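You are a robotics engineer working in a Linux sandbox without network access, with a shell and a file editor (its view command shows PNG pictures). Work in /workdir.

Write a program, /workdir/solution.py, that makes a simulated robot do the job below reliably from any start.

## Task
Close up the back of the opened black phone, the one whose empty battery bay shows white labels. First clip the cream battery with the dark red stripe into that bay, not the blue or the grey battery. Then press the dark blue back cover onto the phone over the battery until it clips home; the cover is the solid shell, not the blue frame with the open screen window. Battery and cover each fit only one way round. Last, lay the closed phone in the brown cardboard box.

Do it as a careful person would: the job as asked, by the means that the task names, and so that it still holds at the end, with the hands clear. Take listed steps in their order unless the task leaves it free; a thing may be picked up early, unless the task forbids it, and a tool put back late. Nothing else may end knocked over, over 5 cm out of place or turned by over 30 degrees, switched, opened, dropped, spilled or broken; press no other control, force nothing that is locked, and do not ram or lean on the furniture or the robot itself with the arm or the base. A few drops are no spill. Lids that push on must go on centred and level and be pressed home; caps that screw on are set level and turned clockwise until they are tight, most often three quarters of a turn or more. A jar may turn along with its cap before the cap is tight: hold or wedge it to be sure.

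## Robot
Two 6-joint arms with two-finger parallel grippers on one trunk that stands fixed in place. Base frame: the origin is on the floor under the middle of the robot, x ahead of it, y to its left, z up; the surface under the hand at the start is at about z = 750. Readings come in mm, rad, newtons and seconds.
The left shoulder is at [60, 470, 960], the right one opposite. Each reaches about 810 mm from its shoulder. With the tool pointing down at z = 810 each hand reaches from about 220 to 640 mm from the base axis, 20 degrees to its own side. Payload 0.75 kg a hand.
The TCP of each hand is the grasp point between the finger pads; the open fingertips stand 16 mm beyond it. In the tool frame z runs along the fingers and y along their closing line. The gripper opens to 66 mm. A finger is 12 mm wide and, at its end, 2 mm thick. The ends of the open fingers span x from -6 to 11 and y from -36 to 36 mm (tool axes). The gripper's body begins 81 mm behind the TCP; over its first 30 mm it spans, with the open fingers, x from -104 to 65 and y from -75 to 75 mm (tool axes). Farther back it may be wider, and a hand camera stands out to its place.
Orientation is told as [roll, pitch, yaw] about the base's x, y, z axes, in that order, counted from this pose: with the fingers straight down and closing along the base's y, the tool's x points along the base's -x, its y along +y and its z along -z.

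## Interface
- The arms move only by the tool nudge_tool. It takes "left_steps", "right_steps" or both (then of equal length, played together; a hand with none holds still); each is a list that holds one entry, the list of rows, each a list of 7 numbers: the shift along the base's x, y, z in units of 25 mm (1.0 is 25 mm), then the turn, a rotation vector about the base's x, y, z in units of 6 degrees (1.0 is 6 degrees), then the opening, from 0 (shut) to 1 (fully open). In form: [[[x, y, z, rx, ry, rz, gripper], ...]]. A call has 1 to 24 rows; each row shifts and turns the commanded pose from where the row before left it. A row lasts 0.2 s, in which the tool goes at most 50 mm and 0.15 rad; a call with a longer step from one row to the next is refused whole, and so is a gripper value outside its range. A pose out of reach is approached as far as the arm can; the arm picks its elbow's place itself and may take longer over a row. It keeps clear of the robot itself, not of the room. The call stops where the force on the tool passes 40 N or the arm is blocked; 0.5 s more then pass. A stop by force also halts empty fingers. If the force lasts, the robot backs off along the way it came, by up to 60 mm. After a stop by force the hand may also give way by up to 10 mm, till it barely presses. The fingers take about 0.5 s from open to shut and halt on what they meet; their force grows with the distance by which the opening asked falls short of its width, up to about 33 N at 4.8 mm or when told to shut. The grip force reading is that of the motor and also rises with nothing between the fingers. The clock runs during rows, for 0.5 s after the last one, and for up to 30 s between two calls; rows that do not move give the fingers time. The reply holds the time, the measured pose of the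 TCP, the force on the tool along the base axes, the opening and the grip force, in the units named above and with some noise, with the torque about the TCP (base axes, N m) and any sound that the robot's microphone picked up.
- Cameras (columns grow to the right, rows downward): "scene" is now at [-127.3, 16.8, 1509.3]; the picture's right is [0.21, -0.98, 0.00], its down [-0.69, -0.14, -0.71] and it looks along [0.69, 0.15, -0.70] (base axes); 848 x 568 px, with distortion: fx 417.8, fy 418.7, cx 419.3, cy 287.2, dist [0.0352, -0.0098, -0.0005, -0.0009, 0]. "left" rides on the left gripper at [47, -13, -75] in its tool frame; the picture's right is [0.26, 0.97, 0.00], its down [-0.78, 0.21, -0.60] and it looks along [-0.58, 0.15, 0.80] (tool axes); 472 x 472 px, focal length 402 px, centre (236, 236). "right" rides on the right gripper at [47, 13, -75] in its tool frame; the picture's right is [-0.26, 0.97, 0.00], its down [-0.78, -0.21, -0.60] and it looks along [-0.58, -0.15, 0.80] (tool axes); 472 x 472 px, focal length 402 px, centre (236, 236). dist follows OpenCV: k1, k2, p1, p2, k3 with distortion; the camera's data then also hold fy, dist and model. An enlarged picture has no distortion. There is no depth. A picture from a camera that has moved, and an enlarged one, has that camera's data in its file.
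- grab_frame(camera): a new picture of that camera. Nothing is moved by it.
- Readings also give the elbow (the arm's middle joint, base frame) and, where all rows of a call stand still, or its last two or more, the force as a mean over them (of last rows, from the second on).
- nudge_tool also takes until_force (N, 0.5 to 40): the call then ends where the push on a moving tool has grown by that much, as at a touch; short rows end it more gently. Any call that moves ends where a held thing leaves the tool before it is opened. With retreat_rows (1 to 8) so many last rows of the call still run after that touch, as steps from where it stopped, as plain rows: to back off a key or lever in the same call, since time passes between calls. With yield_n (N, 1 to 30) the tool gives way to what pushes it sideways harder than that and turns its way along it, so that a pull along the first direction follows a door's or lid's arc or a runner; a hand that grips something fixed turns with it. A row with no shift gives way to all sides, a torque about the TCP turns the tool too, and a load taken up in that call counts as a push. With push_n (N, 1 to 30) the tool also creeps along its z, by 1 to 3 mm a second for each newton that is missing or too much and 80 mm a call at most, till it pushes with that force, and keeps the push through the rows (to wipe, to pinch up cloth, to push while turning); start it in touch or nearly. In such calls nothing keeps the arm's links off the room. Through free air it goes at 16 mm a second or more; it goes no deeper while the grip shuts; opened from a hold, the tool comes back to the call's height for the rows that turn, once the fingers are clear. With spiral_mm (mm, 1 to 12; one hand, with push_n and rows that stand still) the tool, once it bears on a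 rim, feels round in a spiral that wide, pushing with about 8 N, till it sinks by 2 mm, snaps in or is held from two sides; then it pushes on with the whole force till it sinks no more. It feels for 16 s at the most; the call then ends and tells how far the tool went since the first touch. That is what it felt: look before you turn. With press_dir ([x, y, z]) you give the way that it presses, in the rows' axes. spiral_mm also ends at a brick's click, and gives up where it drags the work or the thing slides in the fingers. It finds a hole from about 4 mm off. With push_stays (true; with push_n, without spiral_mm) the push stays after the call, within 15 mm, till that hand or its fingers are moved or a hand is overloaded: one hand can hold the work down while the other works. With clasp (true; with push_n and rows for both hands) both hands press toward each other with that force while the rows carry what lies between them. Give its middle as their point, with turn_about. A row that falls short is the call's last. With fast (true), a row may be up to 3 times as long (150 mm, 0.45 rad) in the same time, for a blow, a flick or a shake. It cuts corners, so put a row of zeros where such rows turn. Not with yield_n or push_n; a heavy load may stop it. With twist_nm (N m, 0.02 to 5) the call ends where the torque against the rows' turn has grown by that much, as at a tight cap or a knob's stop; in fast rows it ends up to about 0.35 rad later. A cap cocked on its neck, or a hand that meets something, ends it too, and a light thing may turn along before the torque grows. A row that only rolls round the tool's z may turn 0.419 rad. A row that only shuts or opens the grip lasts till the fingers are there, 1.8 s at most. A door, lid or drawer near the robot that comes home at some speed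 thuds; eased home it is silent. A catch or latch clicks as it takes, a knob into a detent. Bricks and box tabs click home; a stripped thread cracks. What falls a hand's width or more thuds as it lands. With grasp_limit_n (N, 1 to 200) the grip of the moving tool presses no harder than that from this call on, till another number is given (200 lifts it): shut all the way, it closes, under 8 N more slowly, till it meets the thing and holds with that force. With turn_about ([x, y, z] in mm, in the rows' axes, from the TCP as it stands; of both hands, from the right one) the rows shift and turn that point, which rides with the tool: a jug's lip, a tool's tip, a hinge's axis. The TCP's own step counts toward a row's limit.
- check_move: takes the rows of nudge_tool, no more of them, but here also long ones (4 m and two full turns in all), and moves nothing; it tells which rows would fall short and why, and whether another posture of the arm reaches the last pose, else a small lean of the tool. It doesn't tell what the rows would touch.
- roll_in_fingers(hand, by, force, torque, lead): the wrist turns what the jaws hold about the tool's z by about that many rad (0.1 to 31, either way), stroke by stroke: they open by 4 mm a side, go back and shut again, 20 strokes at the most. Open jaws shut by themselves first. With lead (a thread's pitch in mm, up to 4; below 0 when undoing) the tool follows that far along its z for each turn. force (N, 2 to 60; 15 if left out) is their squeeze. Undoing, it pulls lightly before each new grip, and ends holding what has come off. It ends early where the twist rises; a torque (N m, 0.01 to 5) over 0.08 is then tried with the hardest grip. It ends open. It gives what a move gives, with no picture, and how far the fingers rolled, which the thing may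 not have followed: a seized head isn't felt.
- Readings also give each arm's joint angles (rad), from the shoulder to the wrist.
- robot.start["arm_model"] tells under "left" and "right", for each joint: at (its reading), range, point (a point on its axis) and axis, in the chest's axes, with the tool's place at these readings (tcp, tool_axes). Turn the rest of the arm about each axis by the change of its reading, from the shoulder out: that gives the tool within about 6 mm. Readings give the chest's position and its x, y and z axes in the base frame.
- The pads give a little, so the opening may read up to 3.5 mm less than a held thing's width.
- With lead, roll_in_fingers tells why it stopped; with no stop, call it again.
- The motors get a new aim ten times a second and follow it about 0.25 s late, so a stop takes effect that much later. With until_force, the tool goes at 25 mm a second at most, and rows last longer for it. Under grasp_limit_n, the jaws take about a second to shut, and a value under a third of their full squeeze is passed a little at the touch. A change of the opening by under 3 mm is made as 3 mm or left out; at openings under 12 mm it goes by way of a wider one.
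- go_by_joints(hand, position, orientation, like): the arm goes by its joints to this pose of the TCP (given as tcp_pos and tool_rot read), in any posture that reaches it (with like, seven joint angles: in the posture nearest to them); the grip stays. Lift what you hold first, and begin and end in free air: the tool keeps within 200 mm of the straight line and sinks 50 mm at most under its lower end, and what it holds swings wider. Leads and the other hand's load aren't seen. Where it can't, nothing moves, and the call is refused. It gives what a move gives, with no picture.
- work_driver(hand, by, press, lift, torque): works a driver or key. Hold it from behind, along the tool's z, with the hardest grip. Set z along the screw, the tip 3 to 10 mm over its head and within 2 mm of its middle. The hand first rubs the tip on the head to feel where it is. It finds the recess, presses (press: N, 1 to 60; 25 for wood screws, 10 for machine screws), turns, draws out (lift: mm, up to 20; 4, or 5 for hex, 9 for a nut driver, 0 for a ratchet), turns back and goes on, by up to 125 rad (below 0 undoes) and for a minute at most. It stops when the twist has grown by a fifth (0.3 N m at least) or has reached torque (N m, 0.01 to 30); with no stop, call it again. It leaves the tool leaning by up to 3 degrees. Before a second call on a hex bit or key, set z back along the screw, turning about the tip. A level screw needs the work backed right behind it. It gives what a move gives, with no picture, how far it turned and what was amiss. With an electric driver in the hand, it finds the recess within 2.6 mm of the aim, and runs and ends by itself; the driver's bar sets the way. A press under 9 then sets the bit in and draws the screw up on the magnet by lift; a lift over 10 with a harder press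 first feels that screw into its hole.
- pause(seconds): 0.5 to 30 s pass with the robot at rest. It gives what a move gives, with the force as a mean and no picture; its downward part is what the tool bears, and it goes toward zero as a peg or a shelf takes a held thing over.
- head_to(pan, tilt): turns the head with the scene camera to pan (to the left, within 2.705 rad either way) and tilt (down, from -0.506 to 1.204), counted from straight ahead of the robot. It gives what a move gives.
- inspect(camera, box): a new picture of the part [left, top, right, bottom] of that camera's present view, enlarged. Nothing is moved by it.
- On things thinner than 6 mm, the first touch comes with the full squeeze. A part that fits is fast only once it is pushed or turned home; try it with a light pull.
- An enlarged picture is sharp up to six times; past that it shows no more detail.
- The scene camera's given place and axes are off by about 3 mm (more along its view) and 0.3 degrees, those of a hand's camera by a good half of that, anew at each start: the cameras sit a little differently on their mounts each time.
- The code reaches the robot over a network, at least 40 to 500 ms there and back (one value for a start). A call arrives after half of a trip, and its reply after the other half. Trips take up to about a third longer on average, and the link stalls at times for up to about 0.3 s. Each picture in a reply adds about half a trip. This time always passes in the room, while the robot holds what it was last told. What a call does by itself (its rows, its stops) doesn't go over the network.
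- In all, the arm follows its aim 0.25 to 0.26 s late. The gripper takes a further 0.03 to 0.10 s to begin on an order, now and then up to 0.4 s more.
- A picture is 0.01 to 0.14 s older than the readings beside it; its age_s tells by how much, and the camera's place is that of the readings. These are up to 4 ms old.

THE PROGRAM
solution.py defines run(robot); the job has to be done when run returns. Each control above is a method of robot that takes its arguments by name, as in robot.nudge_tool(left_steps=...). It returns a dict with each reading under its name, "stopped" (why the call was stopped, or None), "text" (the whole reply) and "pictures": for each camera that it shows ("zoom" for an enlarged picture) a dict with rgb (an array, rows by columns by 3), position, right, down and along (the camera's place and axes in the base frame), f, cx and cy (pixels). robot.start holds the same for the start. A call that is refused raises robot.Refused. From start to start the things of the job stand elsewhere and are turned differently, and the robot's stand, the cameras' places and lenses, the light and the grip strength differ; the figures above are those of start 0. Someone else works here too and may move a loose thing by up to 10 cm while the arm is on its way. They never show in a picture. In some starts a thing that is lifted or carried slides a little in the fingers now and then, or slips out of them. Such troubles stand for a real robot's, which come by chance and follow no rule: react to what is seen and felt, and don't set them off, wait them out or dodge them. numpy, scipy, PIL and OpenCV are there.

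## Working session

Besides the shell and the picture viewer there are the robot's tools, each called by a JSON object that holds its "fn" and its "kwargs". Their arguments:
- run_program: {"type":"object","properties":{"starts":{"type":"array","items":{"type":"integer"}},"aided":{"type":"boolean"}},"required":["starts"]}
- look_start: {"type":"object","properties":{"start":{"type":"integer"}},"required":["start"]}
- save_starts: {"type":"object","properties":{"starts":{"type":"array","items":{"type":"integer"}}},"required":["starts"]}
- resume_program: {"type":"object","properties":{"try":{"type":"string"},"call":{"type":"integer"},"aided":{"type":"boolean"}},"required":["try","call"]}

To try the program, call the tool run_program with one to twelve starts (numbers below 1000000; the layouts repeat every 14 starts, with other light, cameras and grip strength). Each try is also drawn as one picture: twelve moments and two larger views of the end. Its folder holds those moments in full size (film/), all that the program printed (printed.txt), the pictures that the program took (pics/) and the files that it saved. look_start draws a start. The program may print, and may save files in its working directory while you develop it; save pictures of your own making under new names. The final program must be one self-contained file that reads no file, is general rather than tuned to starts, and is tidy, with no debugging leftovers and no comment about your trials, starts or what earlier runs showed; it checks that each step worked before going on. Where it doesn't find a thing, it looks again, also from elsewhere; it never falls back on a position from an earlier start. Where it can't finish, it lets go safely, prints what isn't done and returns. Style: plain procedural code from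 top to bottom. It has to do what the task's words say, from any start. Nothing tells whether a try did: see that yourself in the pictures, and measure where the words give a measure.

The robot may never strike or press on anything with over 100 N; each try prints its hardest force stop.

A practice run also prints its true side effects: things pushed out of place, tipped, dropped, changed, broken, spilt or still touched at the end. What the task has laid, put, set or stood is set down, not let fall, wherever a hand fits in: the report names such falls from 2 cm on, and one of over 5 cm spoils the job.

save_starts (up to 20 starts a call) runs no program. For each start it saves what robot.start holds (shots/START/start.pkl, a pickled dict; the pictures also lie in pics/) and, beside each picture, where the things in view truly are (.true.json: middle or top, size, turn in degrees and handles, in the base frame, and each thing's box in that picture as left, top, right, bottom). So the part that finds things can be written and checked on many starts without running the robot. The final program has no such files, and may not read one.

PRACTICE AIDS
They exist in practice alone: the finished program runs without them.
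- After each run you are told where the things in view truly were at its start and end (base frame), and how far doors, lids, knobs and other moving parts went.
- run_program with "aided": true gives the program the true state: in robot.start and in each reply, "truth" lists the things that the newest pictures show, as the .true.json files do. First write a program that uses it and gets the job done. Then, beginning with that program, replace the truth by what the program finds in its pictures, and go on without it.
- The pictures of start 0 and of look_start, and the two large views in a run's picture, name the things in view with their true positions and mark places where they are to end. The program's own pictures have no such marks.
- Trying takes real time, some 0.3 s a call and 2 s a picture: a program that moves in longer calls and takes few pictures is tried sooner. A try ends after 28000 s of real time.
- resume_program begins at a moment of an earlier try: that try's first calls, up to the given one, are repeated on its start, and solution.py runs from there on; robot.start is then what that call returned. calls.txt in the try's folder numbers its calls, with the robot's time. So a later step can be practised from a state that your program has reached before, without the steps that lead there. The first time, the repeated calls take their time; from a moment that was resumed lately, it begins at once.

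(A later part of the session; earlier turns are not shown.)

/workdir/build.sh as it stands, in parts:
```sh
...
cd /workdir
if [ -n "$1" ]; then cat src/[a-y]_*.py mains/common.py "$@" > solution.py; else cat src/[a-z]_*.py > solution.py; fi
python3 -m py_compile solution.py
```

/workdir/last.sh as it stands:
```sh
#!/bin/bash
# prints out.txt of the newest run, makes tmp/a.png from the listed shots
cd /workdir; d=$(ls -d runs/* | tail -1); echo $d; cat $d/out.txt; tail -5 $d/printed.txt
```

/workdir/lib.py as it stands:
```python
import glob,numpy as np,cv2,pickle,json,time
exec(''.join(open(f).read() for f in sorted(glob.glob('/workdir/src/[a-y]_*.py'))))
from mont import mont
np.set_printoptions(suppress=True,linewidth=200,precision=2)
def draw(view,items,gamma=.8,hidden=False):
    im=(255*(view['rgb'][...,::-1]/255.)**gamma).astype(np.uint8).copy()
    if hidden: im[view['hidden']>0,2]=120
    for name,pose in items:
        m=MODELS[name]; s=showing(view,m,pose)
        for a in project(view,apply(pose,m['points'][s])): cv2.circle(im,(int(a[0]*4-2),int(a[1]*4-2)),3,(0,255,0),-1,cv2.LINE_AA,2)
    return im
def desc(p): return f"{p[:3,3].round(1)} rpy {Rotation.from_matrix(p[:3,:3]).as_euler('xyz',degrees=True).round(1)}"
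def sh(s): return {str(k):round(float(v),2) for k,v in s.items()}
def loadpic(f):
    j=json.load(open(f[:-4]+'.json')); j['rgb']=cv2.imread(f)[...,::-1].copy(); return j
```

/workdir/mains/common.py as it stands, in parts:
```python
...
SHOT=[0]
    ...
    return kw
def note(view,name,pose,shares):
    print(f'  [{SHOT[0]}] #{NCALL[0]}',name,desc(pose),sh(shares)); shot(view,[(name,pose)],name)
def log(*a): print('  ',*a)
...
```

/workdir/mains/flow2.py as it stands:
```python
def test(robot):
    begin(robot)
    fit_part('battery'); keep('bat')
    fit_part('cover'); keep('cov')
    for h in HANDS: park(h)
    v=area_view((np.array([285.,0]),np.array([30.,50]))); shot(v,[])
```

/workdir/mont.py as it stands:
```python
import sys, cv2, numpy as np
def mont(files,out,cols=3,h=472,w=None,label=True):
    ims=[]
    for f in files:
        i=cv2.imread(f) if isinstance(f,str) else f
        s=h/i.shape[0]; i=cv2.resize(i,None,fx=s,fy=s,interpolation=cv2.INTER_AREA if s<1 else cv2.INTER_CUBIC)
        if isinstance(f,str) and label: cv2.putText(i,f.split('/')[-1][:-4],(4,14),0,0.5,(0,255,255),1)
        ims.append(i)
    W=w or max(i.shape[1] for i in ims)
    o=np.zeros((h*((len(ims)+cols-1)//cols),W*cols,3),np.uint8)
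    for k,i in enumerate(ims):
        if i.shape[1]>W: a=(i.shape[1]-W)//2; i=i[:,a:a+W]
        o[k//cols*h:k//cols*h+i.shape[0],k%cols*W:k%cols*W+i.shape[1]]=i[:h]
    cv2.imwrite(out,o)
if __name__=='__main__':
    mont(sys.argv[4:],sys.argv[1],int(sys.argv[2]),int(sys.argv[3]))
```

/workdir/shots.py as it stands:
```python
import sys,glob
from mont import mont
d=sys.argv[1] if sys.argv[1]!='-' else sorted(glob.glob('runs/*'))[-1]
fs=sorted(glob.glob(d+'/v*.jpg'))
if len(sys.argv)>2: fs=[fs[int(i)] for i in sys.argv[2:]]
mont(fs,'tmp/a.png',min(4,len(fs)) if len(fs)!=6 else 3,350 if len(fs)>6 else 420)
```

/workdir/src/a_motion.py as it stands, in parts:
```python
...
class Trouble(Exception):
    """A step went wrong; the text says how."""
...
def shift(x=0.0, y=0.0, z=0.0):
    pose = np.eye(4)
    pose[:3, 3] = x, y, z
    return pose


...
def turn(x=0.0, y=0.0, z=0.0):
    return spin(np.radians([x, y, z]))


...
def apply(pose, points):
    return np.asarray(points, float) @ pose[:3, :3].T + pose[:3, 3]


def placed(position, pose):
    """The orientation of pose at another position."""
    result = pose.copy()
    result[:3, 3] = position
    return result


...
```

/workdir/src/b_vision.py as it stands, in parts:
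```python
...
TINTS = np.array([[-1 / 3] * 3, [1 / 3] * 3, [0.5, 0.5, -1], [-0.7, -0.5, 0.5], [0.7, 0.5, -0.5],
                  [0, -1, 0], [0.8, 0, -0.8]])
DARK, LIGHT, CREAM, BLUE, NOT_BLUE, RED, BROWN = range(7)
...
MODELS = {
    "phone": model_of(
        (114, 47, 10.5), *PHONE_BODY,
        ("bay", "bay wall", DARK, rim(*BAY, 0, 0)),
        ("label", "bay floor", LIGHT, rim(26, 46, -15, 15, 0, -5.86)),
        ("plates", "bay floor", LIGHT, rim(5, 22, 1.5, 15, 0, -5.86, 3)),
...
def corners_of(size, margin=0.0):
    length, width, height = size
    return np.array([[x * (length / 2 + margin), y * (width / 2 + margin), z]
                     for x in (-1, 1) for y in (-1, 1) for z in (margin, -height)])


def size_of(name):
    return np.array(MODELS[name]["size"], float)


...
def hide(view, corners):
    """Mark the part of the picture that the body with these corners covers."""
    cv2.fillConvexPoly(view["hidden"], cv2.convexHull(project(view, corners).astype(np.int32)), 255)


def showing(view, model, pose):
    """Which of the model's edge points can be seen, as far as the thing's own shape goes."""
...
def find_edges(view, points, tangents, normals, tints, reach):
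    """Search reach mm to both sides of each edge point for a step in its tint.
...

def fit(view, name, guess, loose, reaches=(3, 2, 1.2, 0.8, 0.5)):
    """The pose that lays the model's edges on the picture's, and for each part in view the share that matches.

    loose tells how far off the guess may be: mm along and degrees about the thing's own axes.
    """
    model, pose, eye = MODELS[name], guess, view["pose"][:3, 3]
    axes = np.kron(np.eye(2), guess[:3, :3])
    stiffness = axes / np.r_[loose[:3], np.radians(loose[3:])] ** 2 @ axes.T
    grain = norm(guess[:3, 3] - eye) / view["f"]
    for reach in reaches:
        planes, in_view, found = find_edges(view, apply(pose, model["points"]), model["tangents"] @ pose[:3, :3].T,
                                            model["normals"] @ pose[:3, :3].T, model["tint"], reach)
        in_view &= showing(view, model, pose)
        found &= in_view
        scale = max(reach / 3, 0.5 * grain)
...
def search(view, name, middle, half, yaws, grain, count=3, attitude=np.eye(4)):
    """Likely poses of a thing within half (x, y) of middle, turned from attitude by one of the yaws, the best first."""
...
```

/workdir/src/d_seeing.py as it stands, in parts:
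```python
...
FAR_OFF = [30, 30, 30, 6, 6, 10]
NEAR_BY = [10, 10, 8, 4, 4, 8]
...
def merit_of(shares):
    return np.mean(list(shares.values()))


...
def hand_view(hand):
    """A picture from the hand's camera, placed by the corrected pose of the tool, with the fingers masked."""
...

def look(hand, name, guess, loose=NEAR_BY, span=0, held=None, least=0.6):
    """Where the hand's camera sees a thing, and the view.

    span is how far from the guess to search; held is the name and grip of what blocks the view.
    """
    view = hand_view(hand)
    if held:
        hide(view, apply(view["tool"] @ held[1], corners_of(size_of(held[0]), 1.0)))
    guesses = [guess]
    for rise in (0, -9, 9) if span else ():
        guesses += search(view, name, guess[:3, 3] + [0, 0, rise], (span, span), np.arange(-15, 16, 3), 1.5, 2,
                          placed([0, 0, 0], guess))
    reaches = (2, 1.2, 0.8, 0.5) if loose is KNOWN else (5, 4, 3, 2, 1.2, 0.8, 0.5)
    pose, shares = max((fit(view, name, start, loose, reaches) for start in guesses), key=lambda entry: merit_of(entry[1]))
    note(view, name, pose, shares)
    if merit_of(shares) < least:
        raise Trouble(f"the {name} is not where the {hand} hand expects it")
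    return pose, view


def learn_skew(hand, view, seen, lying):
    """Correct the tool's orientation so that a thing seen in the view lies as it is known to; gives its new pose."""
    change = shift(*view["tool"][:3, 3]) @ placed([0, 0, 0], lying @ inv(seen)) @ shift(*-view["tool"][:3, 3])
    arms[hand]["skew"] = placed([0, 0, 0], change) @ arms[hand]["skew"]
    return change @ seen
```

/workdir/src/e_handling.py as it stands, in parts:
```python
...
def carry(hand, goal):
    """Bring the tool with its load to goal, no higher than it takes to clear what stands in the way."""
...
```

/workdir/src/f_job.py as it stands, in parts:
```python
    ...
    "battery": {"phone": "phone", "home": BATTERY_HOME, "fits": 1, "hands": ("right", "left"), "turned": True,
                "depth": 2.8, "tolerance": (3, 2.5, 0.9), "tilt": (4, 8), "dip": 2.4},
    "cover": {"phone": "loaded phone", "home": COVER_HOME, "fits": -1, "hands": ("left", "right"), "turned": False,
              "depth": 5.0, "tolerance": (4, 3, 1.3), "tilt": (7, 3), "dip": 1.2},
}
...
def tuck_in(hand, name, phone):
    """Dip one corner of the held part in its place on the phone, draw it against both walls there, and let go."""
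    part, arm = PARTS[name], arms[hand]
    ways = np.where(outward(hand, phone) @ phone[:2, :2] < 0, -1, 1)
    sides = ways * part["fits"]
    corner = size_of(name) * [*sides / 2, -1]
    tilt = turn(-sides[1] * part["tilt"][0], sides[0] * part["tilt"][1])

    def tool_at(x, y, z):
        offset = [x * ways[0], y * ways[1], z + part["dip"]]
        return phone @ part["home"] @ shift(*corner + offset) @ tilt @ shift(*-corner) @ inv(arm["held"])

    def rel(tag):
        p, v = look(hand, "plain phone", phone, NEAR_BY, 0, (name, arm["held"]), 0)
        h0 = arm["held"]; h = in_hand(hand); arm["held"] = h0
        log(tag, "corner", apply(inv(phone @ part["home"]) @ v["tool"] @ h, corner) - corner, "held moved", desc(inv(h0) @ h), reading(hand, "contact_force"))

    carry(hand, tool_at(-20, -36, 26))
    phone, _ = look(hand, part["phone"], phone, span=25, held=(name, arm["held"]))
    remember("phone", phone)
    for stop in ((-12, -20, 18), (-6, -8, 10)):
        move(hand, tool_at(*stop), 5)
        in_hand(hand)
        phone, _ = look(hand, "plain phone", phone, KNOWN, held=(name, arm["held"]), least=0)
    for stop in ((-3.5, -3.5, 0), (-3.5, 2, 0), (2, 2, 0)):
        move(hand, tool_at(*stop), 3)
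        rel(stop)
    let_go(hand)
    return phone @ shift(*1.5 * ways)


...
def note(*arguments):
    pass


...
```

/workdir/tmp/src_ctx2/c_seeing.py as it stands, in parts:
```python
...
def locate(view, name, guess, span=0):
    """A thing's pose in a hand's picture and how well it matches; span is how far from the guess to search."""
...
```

View /workdir/tmp/a.png

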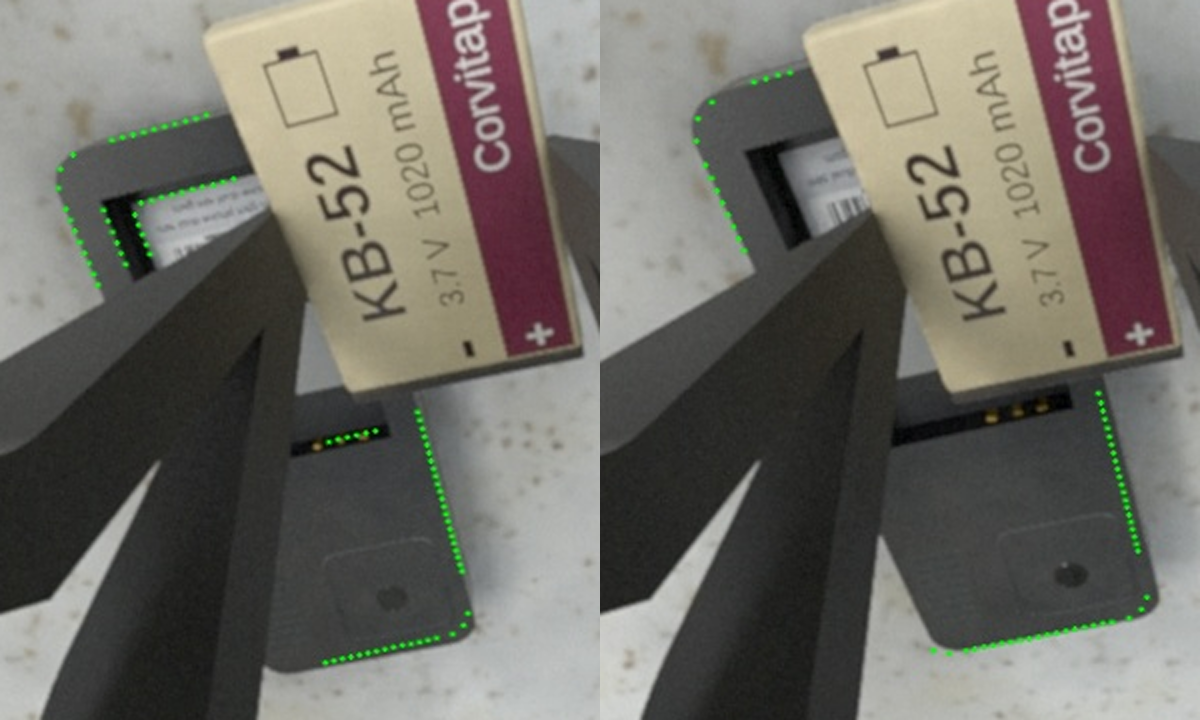

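```bash
cd /workdir
python3 - <<'E'
p='src/b_vision.py'; s=open(p).read()
s=s.replace('''def fit(view, name, guess, loose, reaches=(3, 2, 1.2, 0.8, 0.5)):''','''def fit(view, name, guess, loose, reaches, start=None):''')
s=s.replace('''    model, pose, eye = MODELS[name], guess, view["pose"][:3, 3]
''','''    model, pose, eye = MODELS[name], guess if start is None else start, view["pose"][:3, 3]
''')
open(p,'w').write(s)
p='src/d_seeing.py'; s=open(p).read()
old=s[s.index('def look(hand'):s.index('def learn_skew')]
new='''def locate(view, name, guess, loose, span):
    """The best fit of a thing in a hand's picture, from the guess, a search span mm round it, and shaken starts."""
    guesses = [guess]
    for rise in (0, -9, 9) if span else ():
        guesses += search(view, name, guess[:3, 3] + [0, 0, rise], (span, span), np.arange(-15, 16, 3), 1.5, 2,
                          placed([0, 0, 0], guess))
    fits = [(*fit(view, name, start, loose, (5, 4, 3, 2, 1.2, 0.8, 0.5)), start) for start in guesses]
    pose, shares, guess = max(fits, key=lambda entry: merit_of(entry[1]))
    sight = (pose[:3, 3] - view["pose"][:3, 3]) / norm(pose[:3, 3] - view["pose"][:3, 3])
    for shake in np.random.default_rng(0).normal(size=(24, 7)):
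        if merit_of(shares) > 0.97:
            break
        jolt = shake[:6] * np.minimum(loose, 3) / 2
        start = shift(*sight * shake[6] * min(loose[2], 3)) @ pose @ shift(*jolt[:3]) @ turn(*jolt[3:])
        other = fit(view, name, guess, loose, (2.5, 1.8, 1.2, 0.8, 0.5), start)
        if merit_of(other[1]) > merit_of(shares) + 0.02:
            pose, shares = other
    return pose, shares


def look(hand, name, guess, loose=NEAR_BY, span=0, held=None, least=0.6):
    """Where the hand's camera sees a thing, and the view; held is the name and grip of what blocks the view."""
    view = hand_view(hand)
    if held:
        hide(view, apply(view["tool"] @ held[1], corners_of(size_of(held[0]), 1.0)))
    pose, shares = locate(view, name, guess, loose, span)
    note(view, name, pose, shares, (guess, loose, span))
    if merit_of(shares) < least:
        raise Trouble(f"the {name} is not where the {hand} hand expects it")
    return pose, view


'''
s=s.replace(old,new); open(p,'w').write(s)
p='mains/common.py'; s=open(p).read()
s=s.replace('''def note(view,name,pose,shares):
''','''def note(view,name,pose,shares,args=None):
    pickle.dump((dict(view,rgb=view['rgb'].astype(np.uint8)),name,pose,args),open(f'w{SHOT[0]:03d}.pkl','wb'))
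''')
open(p,'w').write(s)
p='src/f_job.py'; s=open(p).read()
s=s.replace('''"tilt": (4, 8), "dip": 2.4},''','''"tilt": (10, 11), "dip": 1.3,
                "stops": ((-14, -8, 30), (-9, -5.5, 18), (-6, -4, 10))},''')
s=s.replace('''"tilt": (7, 3), "dip": 1.2},''','''"tilt": (8, 3.2), "dip": 0.8,
              "stops": ((-55, -28, 22), (-30, -20, 17), (-9, -8, 11))},''')
s=s.replace('''carry(hand, tool_at(-20, -36, 26))''','''carry(hand, tool_at(*part["stops"][0]))''').replace('''for stop in ((-12, -20, 18), (-6, -8, 10)):''','''for stop in part["stops"][1:]:''')
s=s.replace('''tilt = turn(-sides[1] * part["tilt"][0], sides[0] * part["tilt"][1])''','''tilt = turn(y=sides[0] * part["tilt"][1]) @ turn(x=-sides[1] * part["tilt"][0])''')
s=s.replace('''for stop in ((-3.5, -3.5, 0), (-3.5, 2, 0), (2, 2, 0)):''','''for stop in ((-3, -3, 0), (-3, 1.5, 0), (1.5, 1.5, 0)):''')
open(p,'w').write(s)
E
cat >> lib.py <<'E'
def loadview(run,i):
    d=glob.glob(f'/workdir/runs/{run:03d}_*')[0] if isinstance(run,int) else run
    v,name,pose,args=pickle.load(open(f'{d}/w{i:03d}.pkl','rb')); v['rgb']=v['rgb'].astype(np.float32); return v,name,pose,args
E
./build.sh mains/flow2.py
```

```text
(no output)
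```

{"fn": "run_program", "kwargs": {"starts": [14], "aided": true}}

```text
start 14: the program ran to its end; ended at 185 s after 135 calls; force stops 0; side effects: none; picture: runs/024_start14/film.png
truly, at the start (base frame, mm): opened keypad phone middle [353.0, 26.0, 756.0], turned 151.0 degrees; box for repaired phones top [549.0, 42.0, 752.0], turned -176.0 degrees; cream phone battery middle [350.0, -100.0, 788.0], turned 90.0 degrees; phone back cover middle [350.0, 150.0, 781.0], turned 90.0 degrees; small transformer middle [355.0, -100.0, 767.0], turned 90.0 degrees; solder wire spool middle [365.0, 150.0, 763.0], turned 90.0 degrees; hot air heat knob middle [419.0, -252.0, 808.0], turned to -0.0 degrees (shut -120.0, open 120.0); hot air station flex middle [463.0, 118.0, 757.0]; hot air switch middle [424.0, -295.0, 807.0], turned to 12.0 degrees (shut 12.0, open -12.0); hot air station plug middle [460.0, 350.0, 783.0], turned 90.0 degrees; grey phone battery middle [495.0, 200.0, 753.0], turned 172.0 degrees; hot air station middle [495.0, -266.0, 817.0], turned -90.0 degrees; hot air handpiece middle [534.0, -188.0, 795.0], turned -180.0 degrees; blue phone battery middle [555.0, 175.0, 753.0], turned -160.0 degrees; box for repaired phones middle [549.0, 42.0, 780.0], turned -176.0 degrees; hot air cradle middle [543.0, -188.0, 780.0], turned 90.0 degrees
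truly, at the end (base frame, mm): opened keypad phone middle [286.0, -1.0, 756.0], turned -1.0 degrees; box for repaired phones top [549.0, 42.0, 752.0], turned -176.0 degrees; hot air switch middle [424.0, -295.0, 807.0], turned to 12.0 degrees (shut 12.0, open -12.0); hot air heat knob middle [419.0, -252.0, 808.0], turned to -0.0 degrees (shut -120.0, open 120.0); green flux lid middle [280.0, 480.0, 771.0], turned 90.0 degrees; flux jar middle [280.0, 480.0, 762.0], turned 90.0 degrees; hot air station plug middle [460.0, 350.0, 783.0], turned 90.0 degrees; solder wire spool middle [365.0, 150.0, 763.0], turned 90.0 degrees; hot air station middle [495.0, -266.0, 817.0], turned -90.0 degrees; charging hub plug middle [460.0, 447.0, 783.0], turned 90.0 degrees; small transformer middle [355.0, -100.0, 767.0], turned 90.0 degrees; grey phone battery middle [495.0, 200.0, 753.0], turned 172.0 degrees; parts tray middle [280.0, 600.0, 759.0], turned 90.0 degrees; hot air station flex middle [463.0, 118.0, 757.0]; hot air handpiece middle [534.0, -188.0, 795.0], turned -180.0 degrees; phone back cover middle [286.0, -1.0, 759.0], turned -1.0 degrees
truly, parts that move: hot air heat knob turns from -120 (shut) to 120 (open) degrees: -0 at the start, -0 to -0 on the way, -0 at the end; hot air switch turns from 12 (shut) to -12 (open) degrees: 12 at the start, 12 to 12 on the way, 12 at the end
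```

```bash
cd /workdir && ./last.sh | cut -c1-200 | sed -n '/battery.*#\|#.*battery/,$p' | tail -n +22
```

```text
  [12] #42 battery [350.1 -93.9 788. ] rpy [0.5 1.3 0.8] body:0.82 cap:1.00 stripe:0.91
  [13] #44 battery [351.  -94.8 787.1] rpy [-0.2 -0.  -0.3] body:1.00 cap:1.00 stripe:1.00
  [14] #46 battery [351.  -94.7 787.2] rpy [-0.2  0.1 -0.1] body:1.00 cap:1.00 stripe:1.00
  [15] #48 battery [350.7 -94.7 787. ] rpy [-0.1  0.1 -0.1] body:1.00 cap:1.00 stripe:1.00
   miss [-0.9 -0.6 -0.2]
  [16] #51 battery [350.6 -93.9 801.9] rpy [-0.6  0.2  0.2] body:1.00 cap:1.00 stripe:1.00
   lifts [ 8  8  8 12 12 12 12 12 12 12 12 12 12  8  4  0  0  0  0  0]
  [17] #53 battery [275.1 -32.2 796.8] rpy [-11.3 -13.1 -89.4] body:1.00 cap:1.00 stripe:1.00
  [18] #54 phone [283.    3.4 756.3] rpy [ -1.4   1.3 -92.5] body:1.00
  [19] #56 battery [277.1 -26.3 781.4] rpy [-11.3 -10.4 -92.3] body:1.00 cap:1.00 stripe:1.00
  [20] #57 plain phone [282.5   2.8 756.1] rpy [ -1.3   1.3 -92.3] body:1.00
  [21] #59 battery [278.2 -24.7 771.8] rpy [-11.6 -10.2 -92.2] body:1.00 cap:1.00 stripe:1.00
  [22] #60 plain phone [282.4   2.4 755.9] rpy [ -1.3   1.3 -92.2] body:1.00
  [23] #62 plain phone [281.8   2.2 756. ] rpy [ -1.3   1.2 -92.2] body:1.00
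  [24] #63 battery [278.3 -19.9 763.6] rpy [-11.6  -9.4 -91.9] body:1.00 cap:1.00 stripe:1.00
   (-3, -3, 0) corner [ 2.3 -4.8  1. ] held moved [ 0. -0.  0.] rpy [-0.  -0.1 -0.1] [-10.1 -20.2   4.7]
  [25] #65 plain phone [281.9   2.2 755.8] rpy [ -1.2   1.1 -92.2] body:1.00
  [26] #66 battery [282.2 -21.1 763.4] rpy [-11.4  -9.6 -92. ] body:1.00 cap:1.00 stripe:1.00
   (-3, 1.5, 0) corner [ 3.4 -0.6  0.8] held moved [-0. -0. -0.] rpy [-0.   0.  -0.1] [-12.2 -22.7   3.2]
  [27] #68 plain phone [283.6   3.1 756.1] rpy [ -1.2   1.1 -92. ] body:1.00
  [28] #69 battery [284.  -17.3 764.1] rpy [-11.4  -9.8 -92. ] body:1.00 cap:1.00 stripe:1.00
   (1.5, 1.5, 0) corner [-0.5  1.1  1.5] held moved [ 0. -0.  0.] rpy [-0.1  0.  -0. ] [-11.4 -25.    2.7]
  [29] #72 battery [285.8 -17.6 755.5] rpy [ -0.8  -0.5 -92.5] body:1.00 cap:1.00 stripe:1.00
   lies [-0.6  2.7  0.8] rpy [ 0.5 -1.8 -0.3]
   press [-1.7 -4.5  6. ] [287.4 -14.4 773.3]
   press [-2.8 -6.6 11.7] [287.5 -14.3 773.1]
   # 78 105.9 None ['heard: snap']
   press [ 4.9  9.  16.9] [287.5 -14.2 772.9]
  [30] #82 battery [285.2 -14.9 756.8] rpy [  0.1  -1.5 -91.5] body:0.97 cap:1.00 stripe:0.91
   lies [-3.4  2.   2. ] rpy [ 1.4 -2.8  0.7]
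KEPT bat call 82
  [31] #85 cover [341.7 145.  794.5] rpy [0.6 0.8 0.2] body:0.98 windows:0.65
  [32] #86 loaded phone [281.9  -4.2 764.3] rpy [ -0.4  -0.5 -90.9] battery:1.00 body:1.00 cap:1.00 stripe:0.57
  [33] #89 cover [352.6 153.2 784.5] rpy [ 1.8  0.1 -3.4] body:0.85 windows:1.00
  [34] #91 cover [352.4 151.9 784.7] rpy [-1.1 -0.2  0.1] body:0.84 windows:1.00
  [35] #93 cover [352.2 151.6 784.6] rpy [-0.4 -0.2  0.1] body:0.82 windows:1.00
  [36] #95 cover [352.1 151.6 784.4] rpy [ 0.3 -0.2  0.1] body:0.84 windows:1.00
   miss [-0.7 -0.4  0.3]
  [37] #98 cover [353.1 148.3 801.8] rpy [-0.2 -0.3  0.2] body:0.66 windows:1.00
   lifts [8 8 8 8 8 8 8 8 8 8 4 0 0 0 0]
  [38] #100 cover [255.3  52.2 792.3] rpy [  6.7  -3.4 -90.5] body:1.00 windows:1.00
  [39] #101 loaded phone [288.    1.7 762.1] rpy [ -0.6   1.1 -90.2] body:1.00
  [40] #103 cover [267.   35.5 789.1] rpy [  7.6  -1.7 -90.6] body:0.89 windows:1.00
  [41] #104 plain phone [288.    1.7 762.1] rpy [ -0.6   1.1 -90.2] body:0.00
  [42] #106 cover [280.3  11.6 780.2] rpy [  7.4  -2.  -90.2] body:0.99 windows:0.48
  [43] #107 plain phone [288.    1.7 762.1] rpy [ -0.6   1.1 -90.2] body:0.00
  [44] #109 plain phone [288.    1.7 762.1] rpy [ -0.6   1.1 -90.2] body:0.00
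  [45] #110 cover [284.7   7.1 771. ] rpy [  7.2  -2.6 -90.4] body:0.98 windows:0.25
   (-3, -3, 0) corner [-5.  -2.1  0. ] held moved [-1.1 -0.1  0.2] rpy [-0.1 -0.6 -0.1] [-6.7 15.3  2.1]
  [46] #112 plain phone [288.    1.7 762.1] rpy [ -0.6   1.1 -90.2] body:0.00
  [47] #113 cover [287.5   5.6 771.5] rpy [  7.3  -2.4 -90.3] body:0.97 windows:0.25
   (-3, 1.5, 0) corner [-3.5  0.7  0.7] held moved [-1.  -0.1  0.4] rpy [-0.1 -0.4 -0. ] [-9.  18.1  2.2]
  [48] #115 plain phone [288.    1.7 762.1] rpy [ -0.6   1.1 -90.2] body:0.00
  [49] #116 cover [289.    1.7 771.5] rpy [  7.4  -2.6 -90.6] body:0.95 windows:0.25
   (1.5, 1.5, 0) corner [0.2 2.5 0.5] held moved [-1.  -0.1  0.3] rpy [-0.1 -0.5 -0.1] [-6.9 17.8  2.7]
  [50] #119 cover [290.    1.2 763.1] rpy [  0.9   1.3 -90.7] body:1.00
   lies [-1.   0.5 -0.4] rpy [ 1.5  0.2 -0.5]
   press [  7.8 -15.    8.9] [290.9  -2.3 776.9]
   press [-0.1  2.6 10.2] [290.9  -2.3 777. ]
   press [ 0.6  0.7 10.8] [290.7  -1.9 777. ]
   press [ 0.8 -0.7 15.3] [290.3  -1.6 776.9]
   press [ 0.3  0.1 18.2] [290.2  -1.4 776.8]
   # 128 175.1 None ['heard: snap']
   press [-0.6  2.7 21.1] [290.4  -1.3 775.9]
  [51] #132 cover [289.5   1.8 761.7] rpy [  0.7   0.2 -90.6] body:1.00
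   lies [-1.6  0.1 -1.8] rpy [ 1.3 -0.9 -0.4]
KEPT cov call 132
```

```bash
cd /workdir
python3 shots.py - 36 37 39 41 45 50 51 52
```

```text
(no output)
```

View /workdir/tmp/a.png

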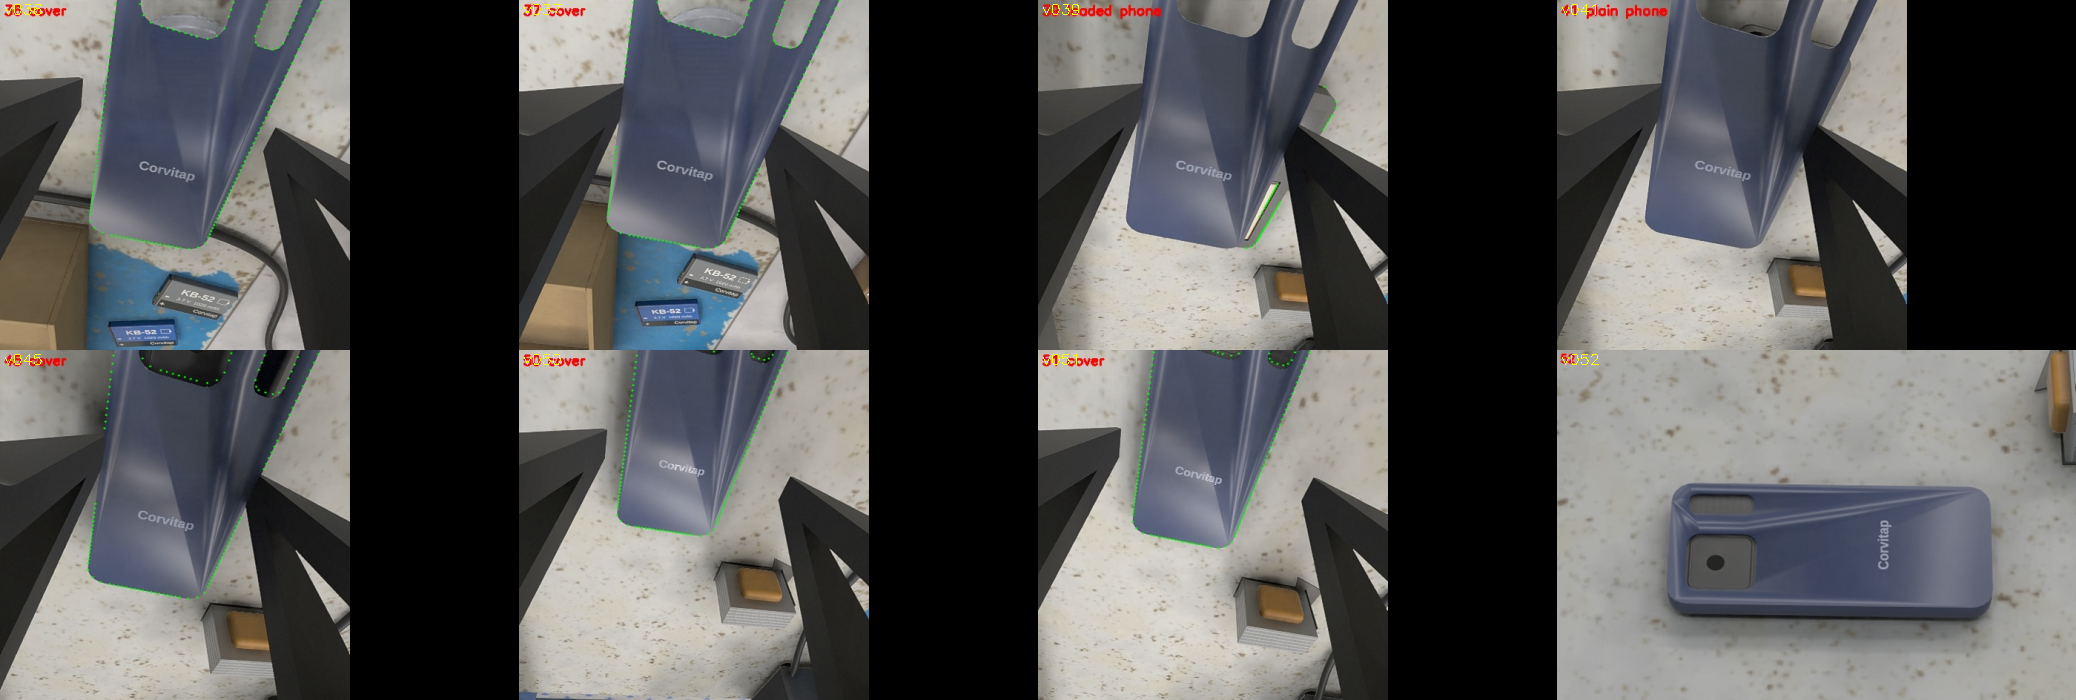

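```bash
cd /workdir && cat > t_cov.py <<'E'
from lib import *
def resid(v,name,pose):
    m=MODELS[name]; pts=apply(pose,m['points'])
    pl,iv,f=find_edges(v,pts,m['tangents']@pose[:3,:3].T,m['normals']@pose[:3,:3].T,m['tint'],1.2)
    f&=showing(v,m,pose); n=m['normals']@pose[:3,:3].T
    d=-np.sum(pl*(pts-v['pose'][:3,3]),1)*np.sign(np.sum(pl*n,1))
    out=[]
    for part in('body','windows'):
      for shows in('back','front'):
        for lab,nn in(('+x',(1,0)),('-x',(-1,0)),('+y',(0,1)),('-y',(0,-1))):
            s=f&(m['part']==part)&(m['shows']==shows)&(m['normals'][:,:2]@nn>.99)
            if s.sum()>3: out.append(f'{part[0]}{shows[0]}{lab}:{np.median(d[s]):+.2f}')
    return ' '.join(out)
for b,nb in (([-.7,-.5,.5],[.7,.5,-.5]),([-.8,-.5,1.],[.7,.5,-1.1])):
    TINTS[BLUE]=b; TINTS[NOT_BLUE]=nb; print(b)
    for i in (31,34,36,37,38,40,45,50,51):
        v,name,pose,a=loadview(24,i)
        p,s=locate(v,name,pose,a[1] if a else FAR_OFF,0)
        print(i,desc(inv(v['tool'])@p) if a else desc(p),sh(s),resid(v,name,p) if b[2]==1 else '')
E
python3 t_cov.py
```

```text
[-0.7, -0.5, 0.5]
31 [341.6 144.9 794.8] rpy [0.6 0.9 0.2] {'windows': 0.65, 'body': 0.98} 
34 [ 1.  -9.8 32.1] rpy [ 178.7    0.6 -179.7] {'windows': 1.0, 'body': 0.84} 
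36 [ 2.5  0.4 11.7] rpy [-178.9   -0.1  179.6] {'windows': 1.0, 'body': 0.84} 
37 [ 2.9  0.  11.6] rpy [-179.1   -0.1  179.5] {'windows': 1.0, 'body': 0.66} 
38 [ 2.9 -0.1 11.5] rpy [-178.7   -0.2  179.6] {'windows': 1.0, 'body': 1.0} 
40 [ 2.8 -0.1 11.5] rpy [-178.7   -0.2  179.5] {'windows': 1.0, 'body': 0.85} 
45 [ 4.1 -0.2 11.2] rpy [-178.9    0.5  179.7] {'windows': 0.25, 'body': 0.98} 
50 [ 7.3 -3.1 44.7] rpy [ 174.8   -3.7 -179.9] {'body': 1.0} 
51 [ 6.3 -3.7 40.3] rpy [ 179.7   -0.8 -179.9] {'body': 1.0} 
[-0.8, -0.5, 1.0]
31 [342.5 145.2 793.5] rpy [0.7 0.8 0.2] {'windows': 0.97, 'body': 0.99} bb+x:-0.04 bb+y:+0.07 bf-x:+0.08 bf-y:-0.05 wb+x:+0.70 wb+y:-0.09 wf-x:+0.24 wf-y:+0.13
34 [ 1.  -9.9 32.2] rpy [ 179.5    0.5 -179.7] {'windows': 1.0, 'body': 0.9} bb+x:-0.04 bb+y:+0.00 bb-y:-0.02 wb+x:+0.00 wb+y:+0.01
36 [ 2.5  0.4 11.7] rpy [-178.9   -0.1  179.6] {'windows': 1.0, 'body': 0.86} bb+x:-0.02 bb+y:+0.01 bb-y:-0.01 wb+x:+0.00 wb+y:+0.02 wf-y:+0.04
37 [ 2.9  0.  11.6] rpy [-179.1   -0.1  179.5] {'windows': 1.0, 'body': 0.65} bb+x:+0.04 bb+y:-0.00 bb-y:-0.00 wb+x:-0.02 wb+y:+0.04 wf-y:+0.07
38 [ 2.9 -0.1 11.5] rpy [-178.7   -0.1  179.6] {'windows': 1.0, 'body': 1.0} bb+x:-0.04 bb+y:+0.03 bb-y:-0.00 wb+x:+0.02 wb+y:-0.01 wf-y:+0.05
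40 [ 2.9 -0.1 11.5] rpy [-178.7   -0.2  179.6] {'windows': 1.0, 'body': 0.87} bb+x:-0.04 bb+y:+0.06 bb-y:+0.01 wb+x:+0.03 wb+y:-0.01 wf-y:+0.04
45 [ 3.1 -0.2 11.4] rpy [-178.7   -0.1  179.6] {'windows': 0.61, 'body': 1.0} bb+x:-0.04 bb+y:+0.02 bb-y:+0.03 wb+x:+0.00 wb+y:-0.04
50 [ 6.7 -3.1 44.8] rpy [ 175.2   -4.2 -179.9] {'body': 1.0} bb+x:-0.04 bb+y:+0.02 bb-y:+0.02
51 [ 5.2 -3.7 40.4] rpy [-180.    -1.8  180. ] {'windows': 1.0, 'body': 1.0} bb+x:-0.05 bb+y:+0.05 bb-y:+0.04
```

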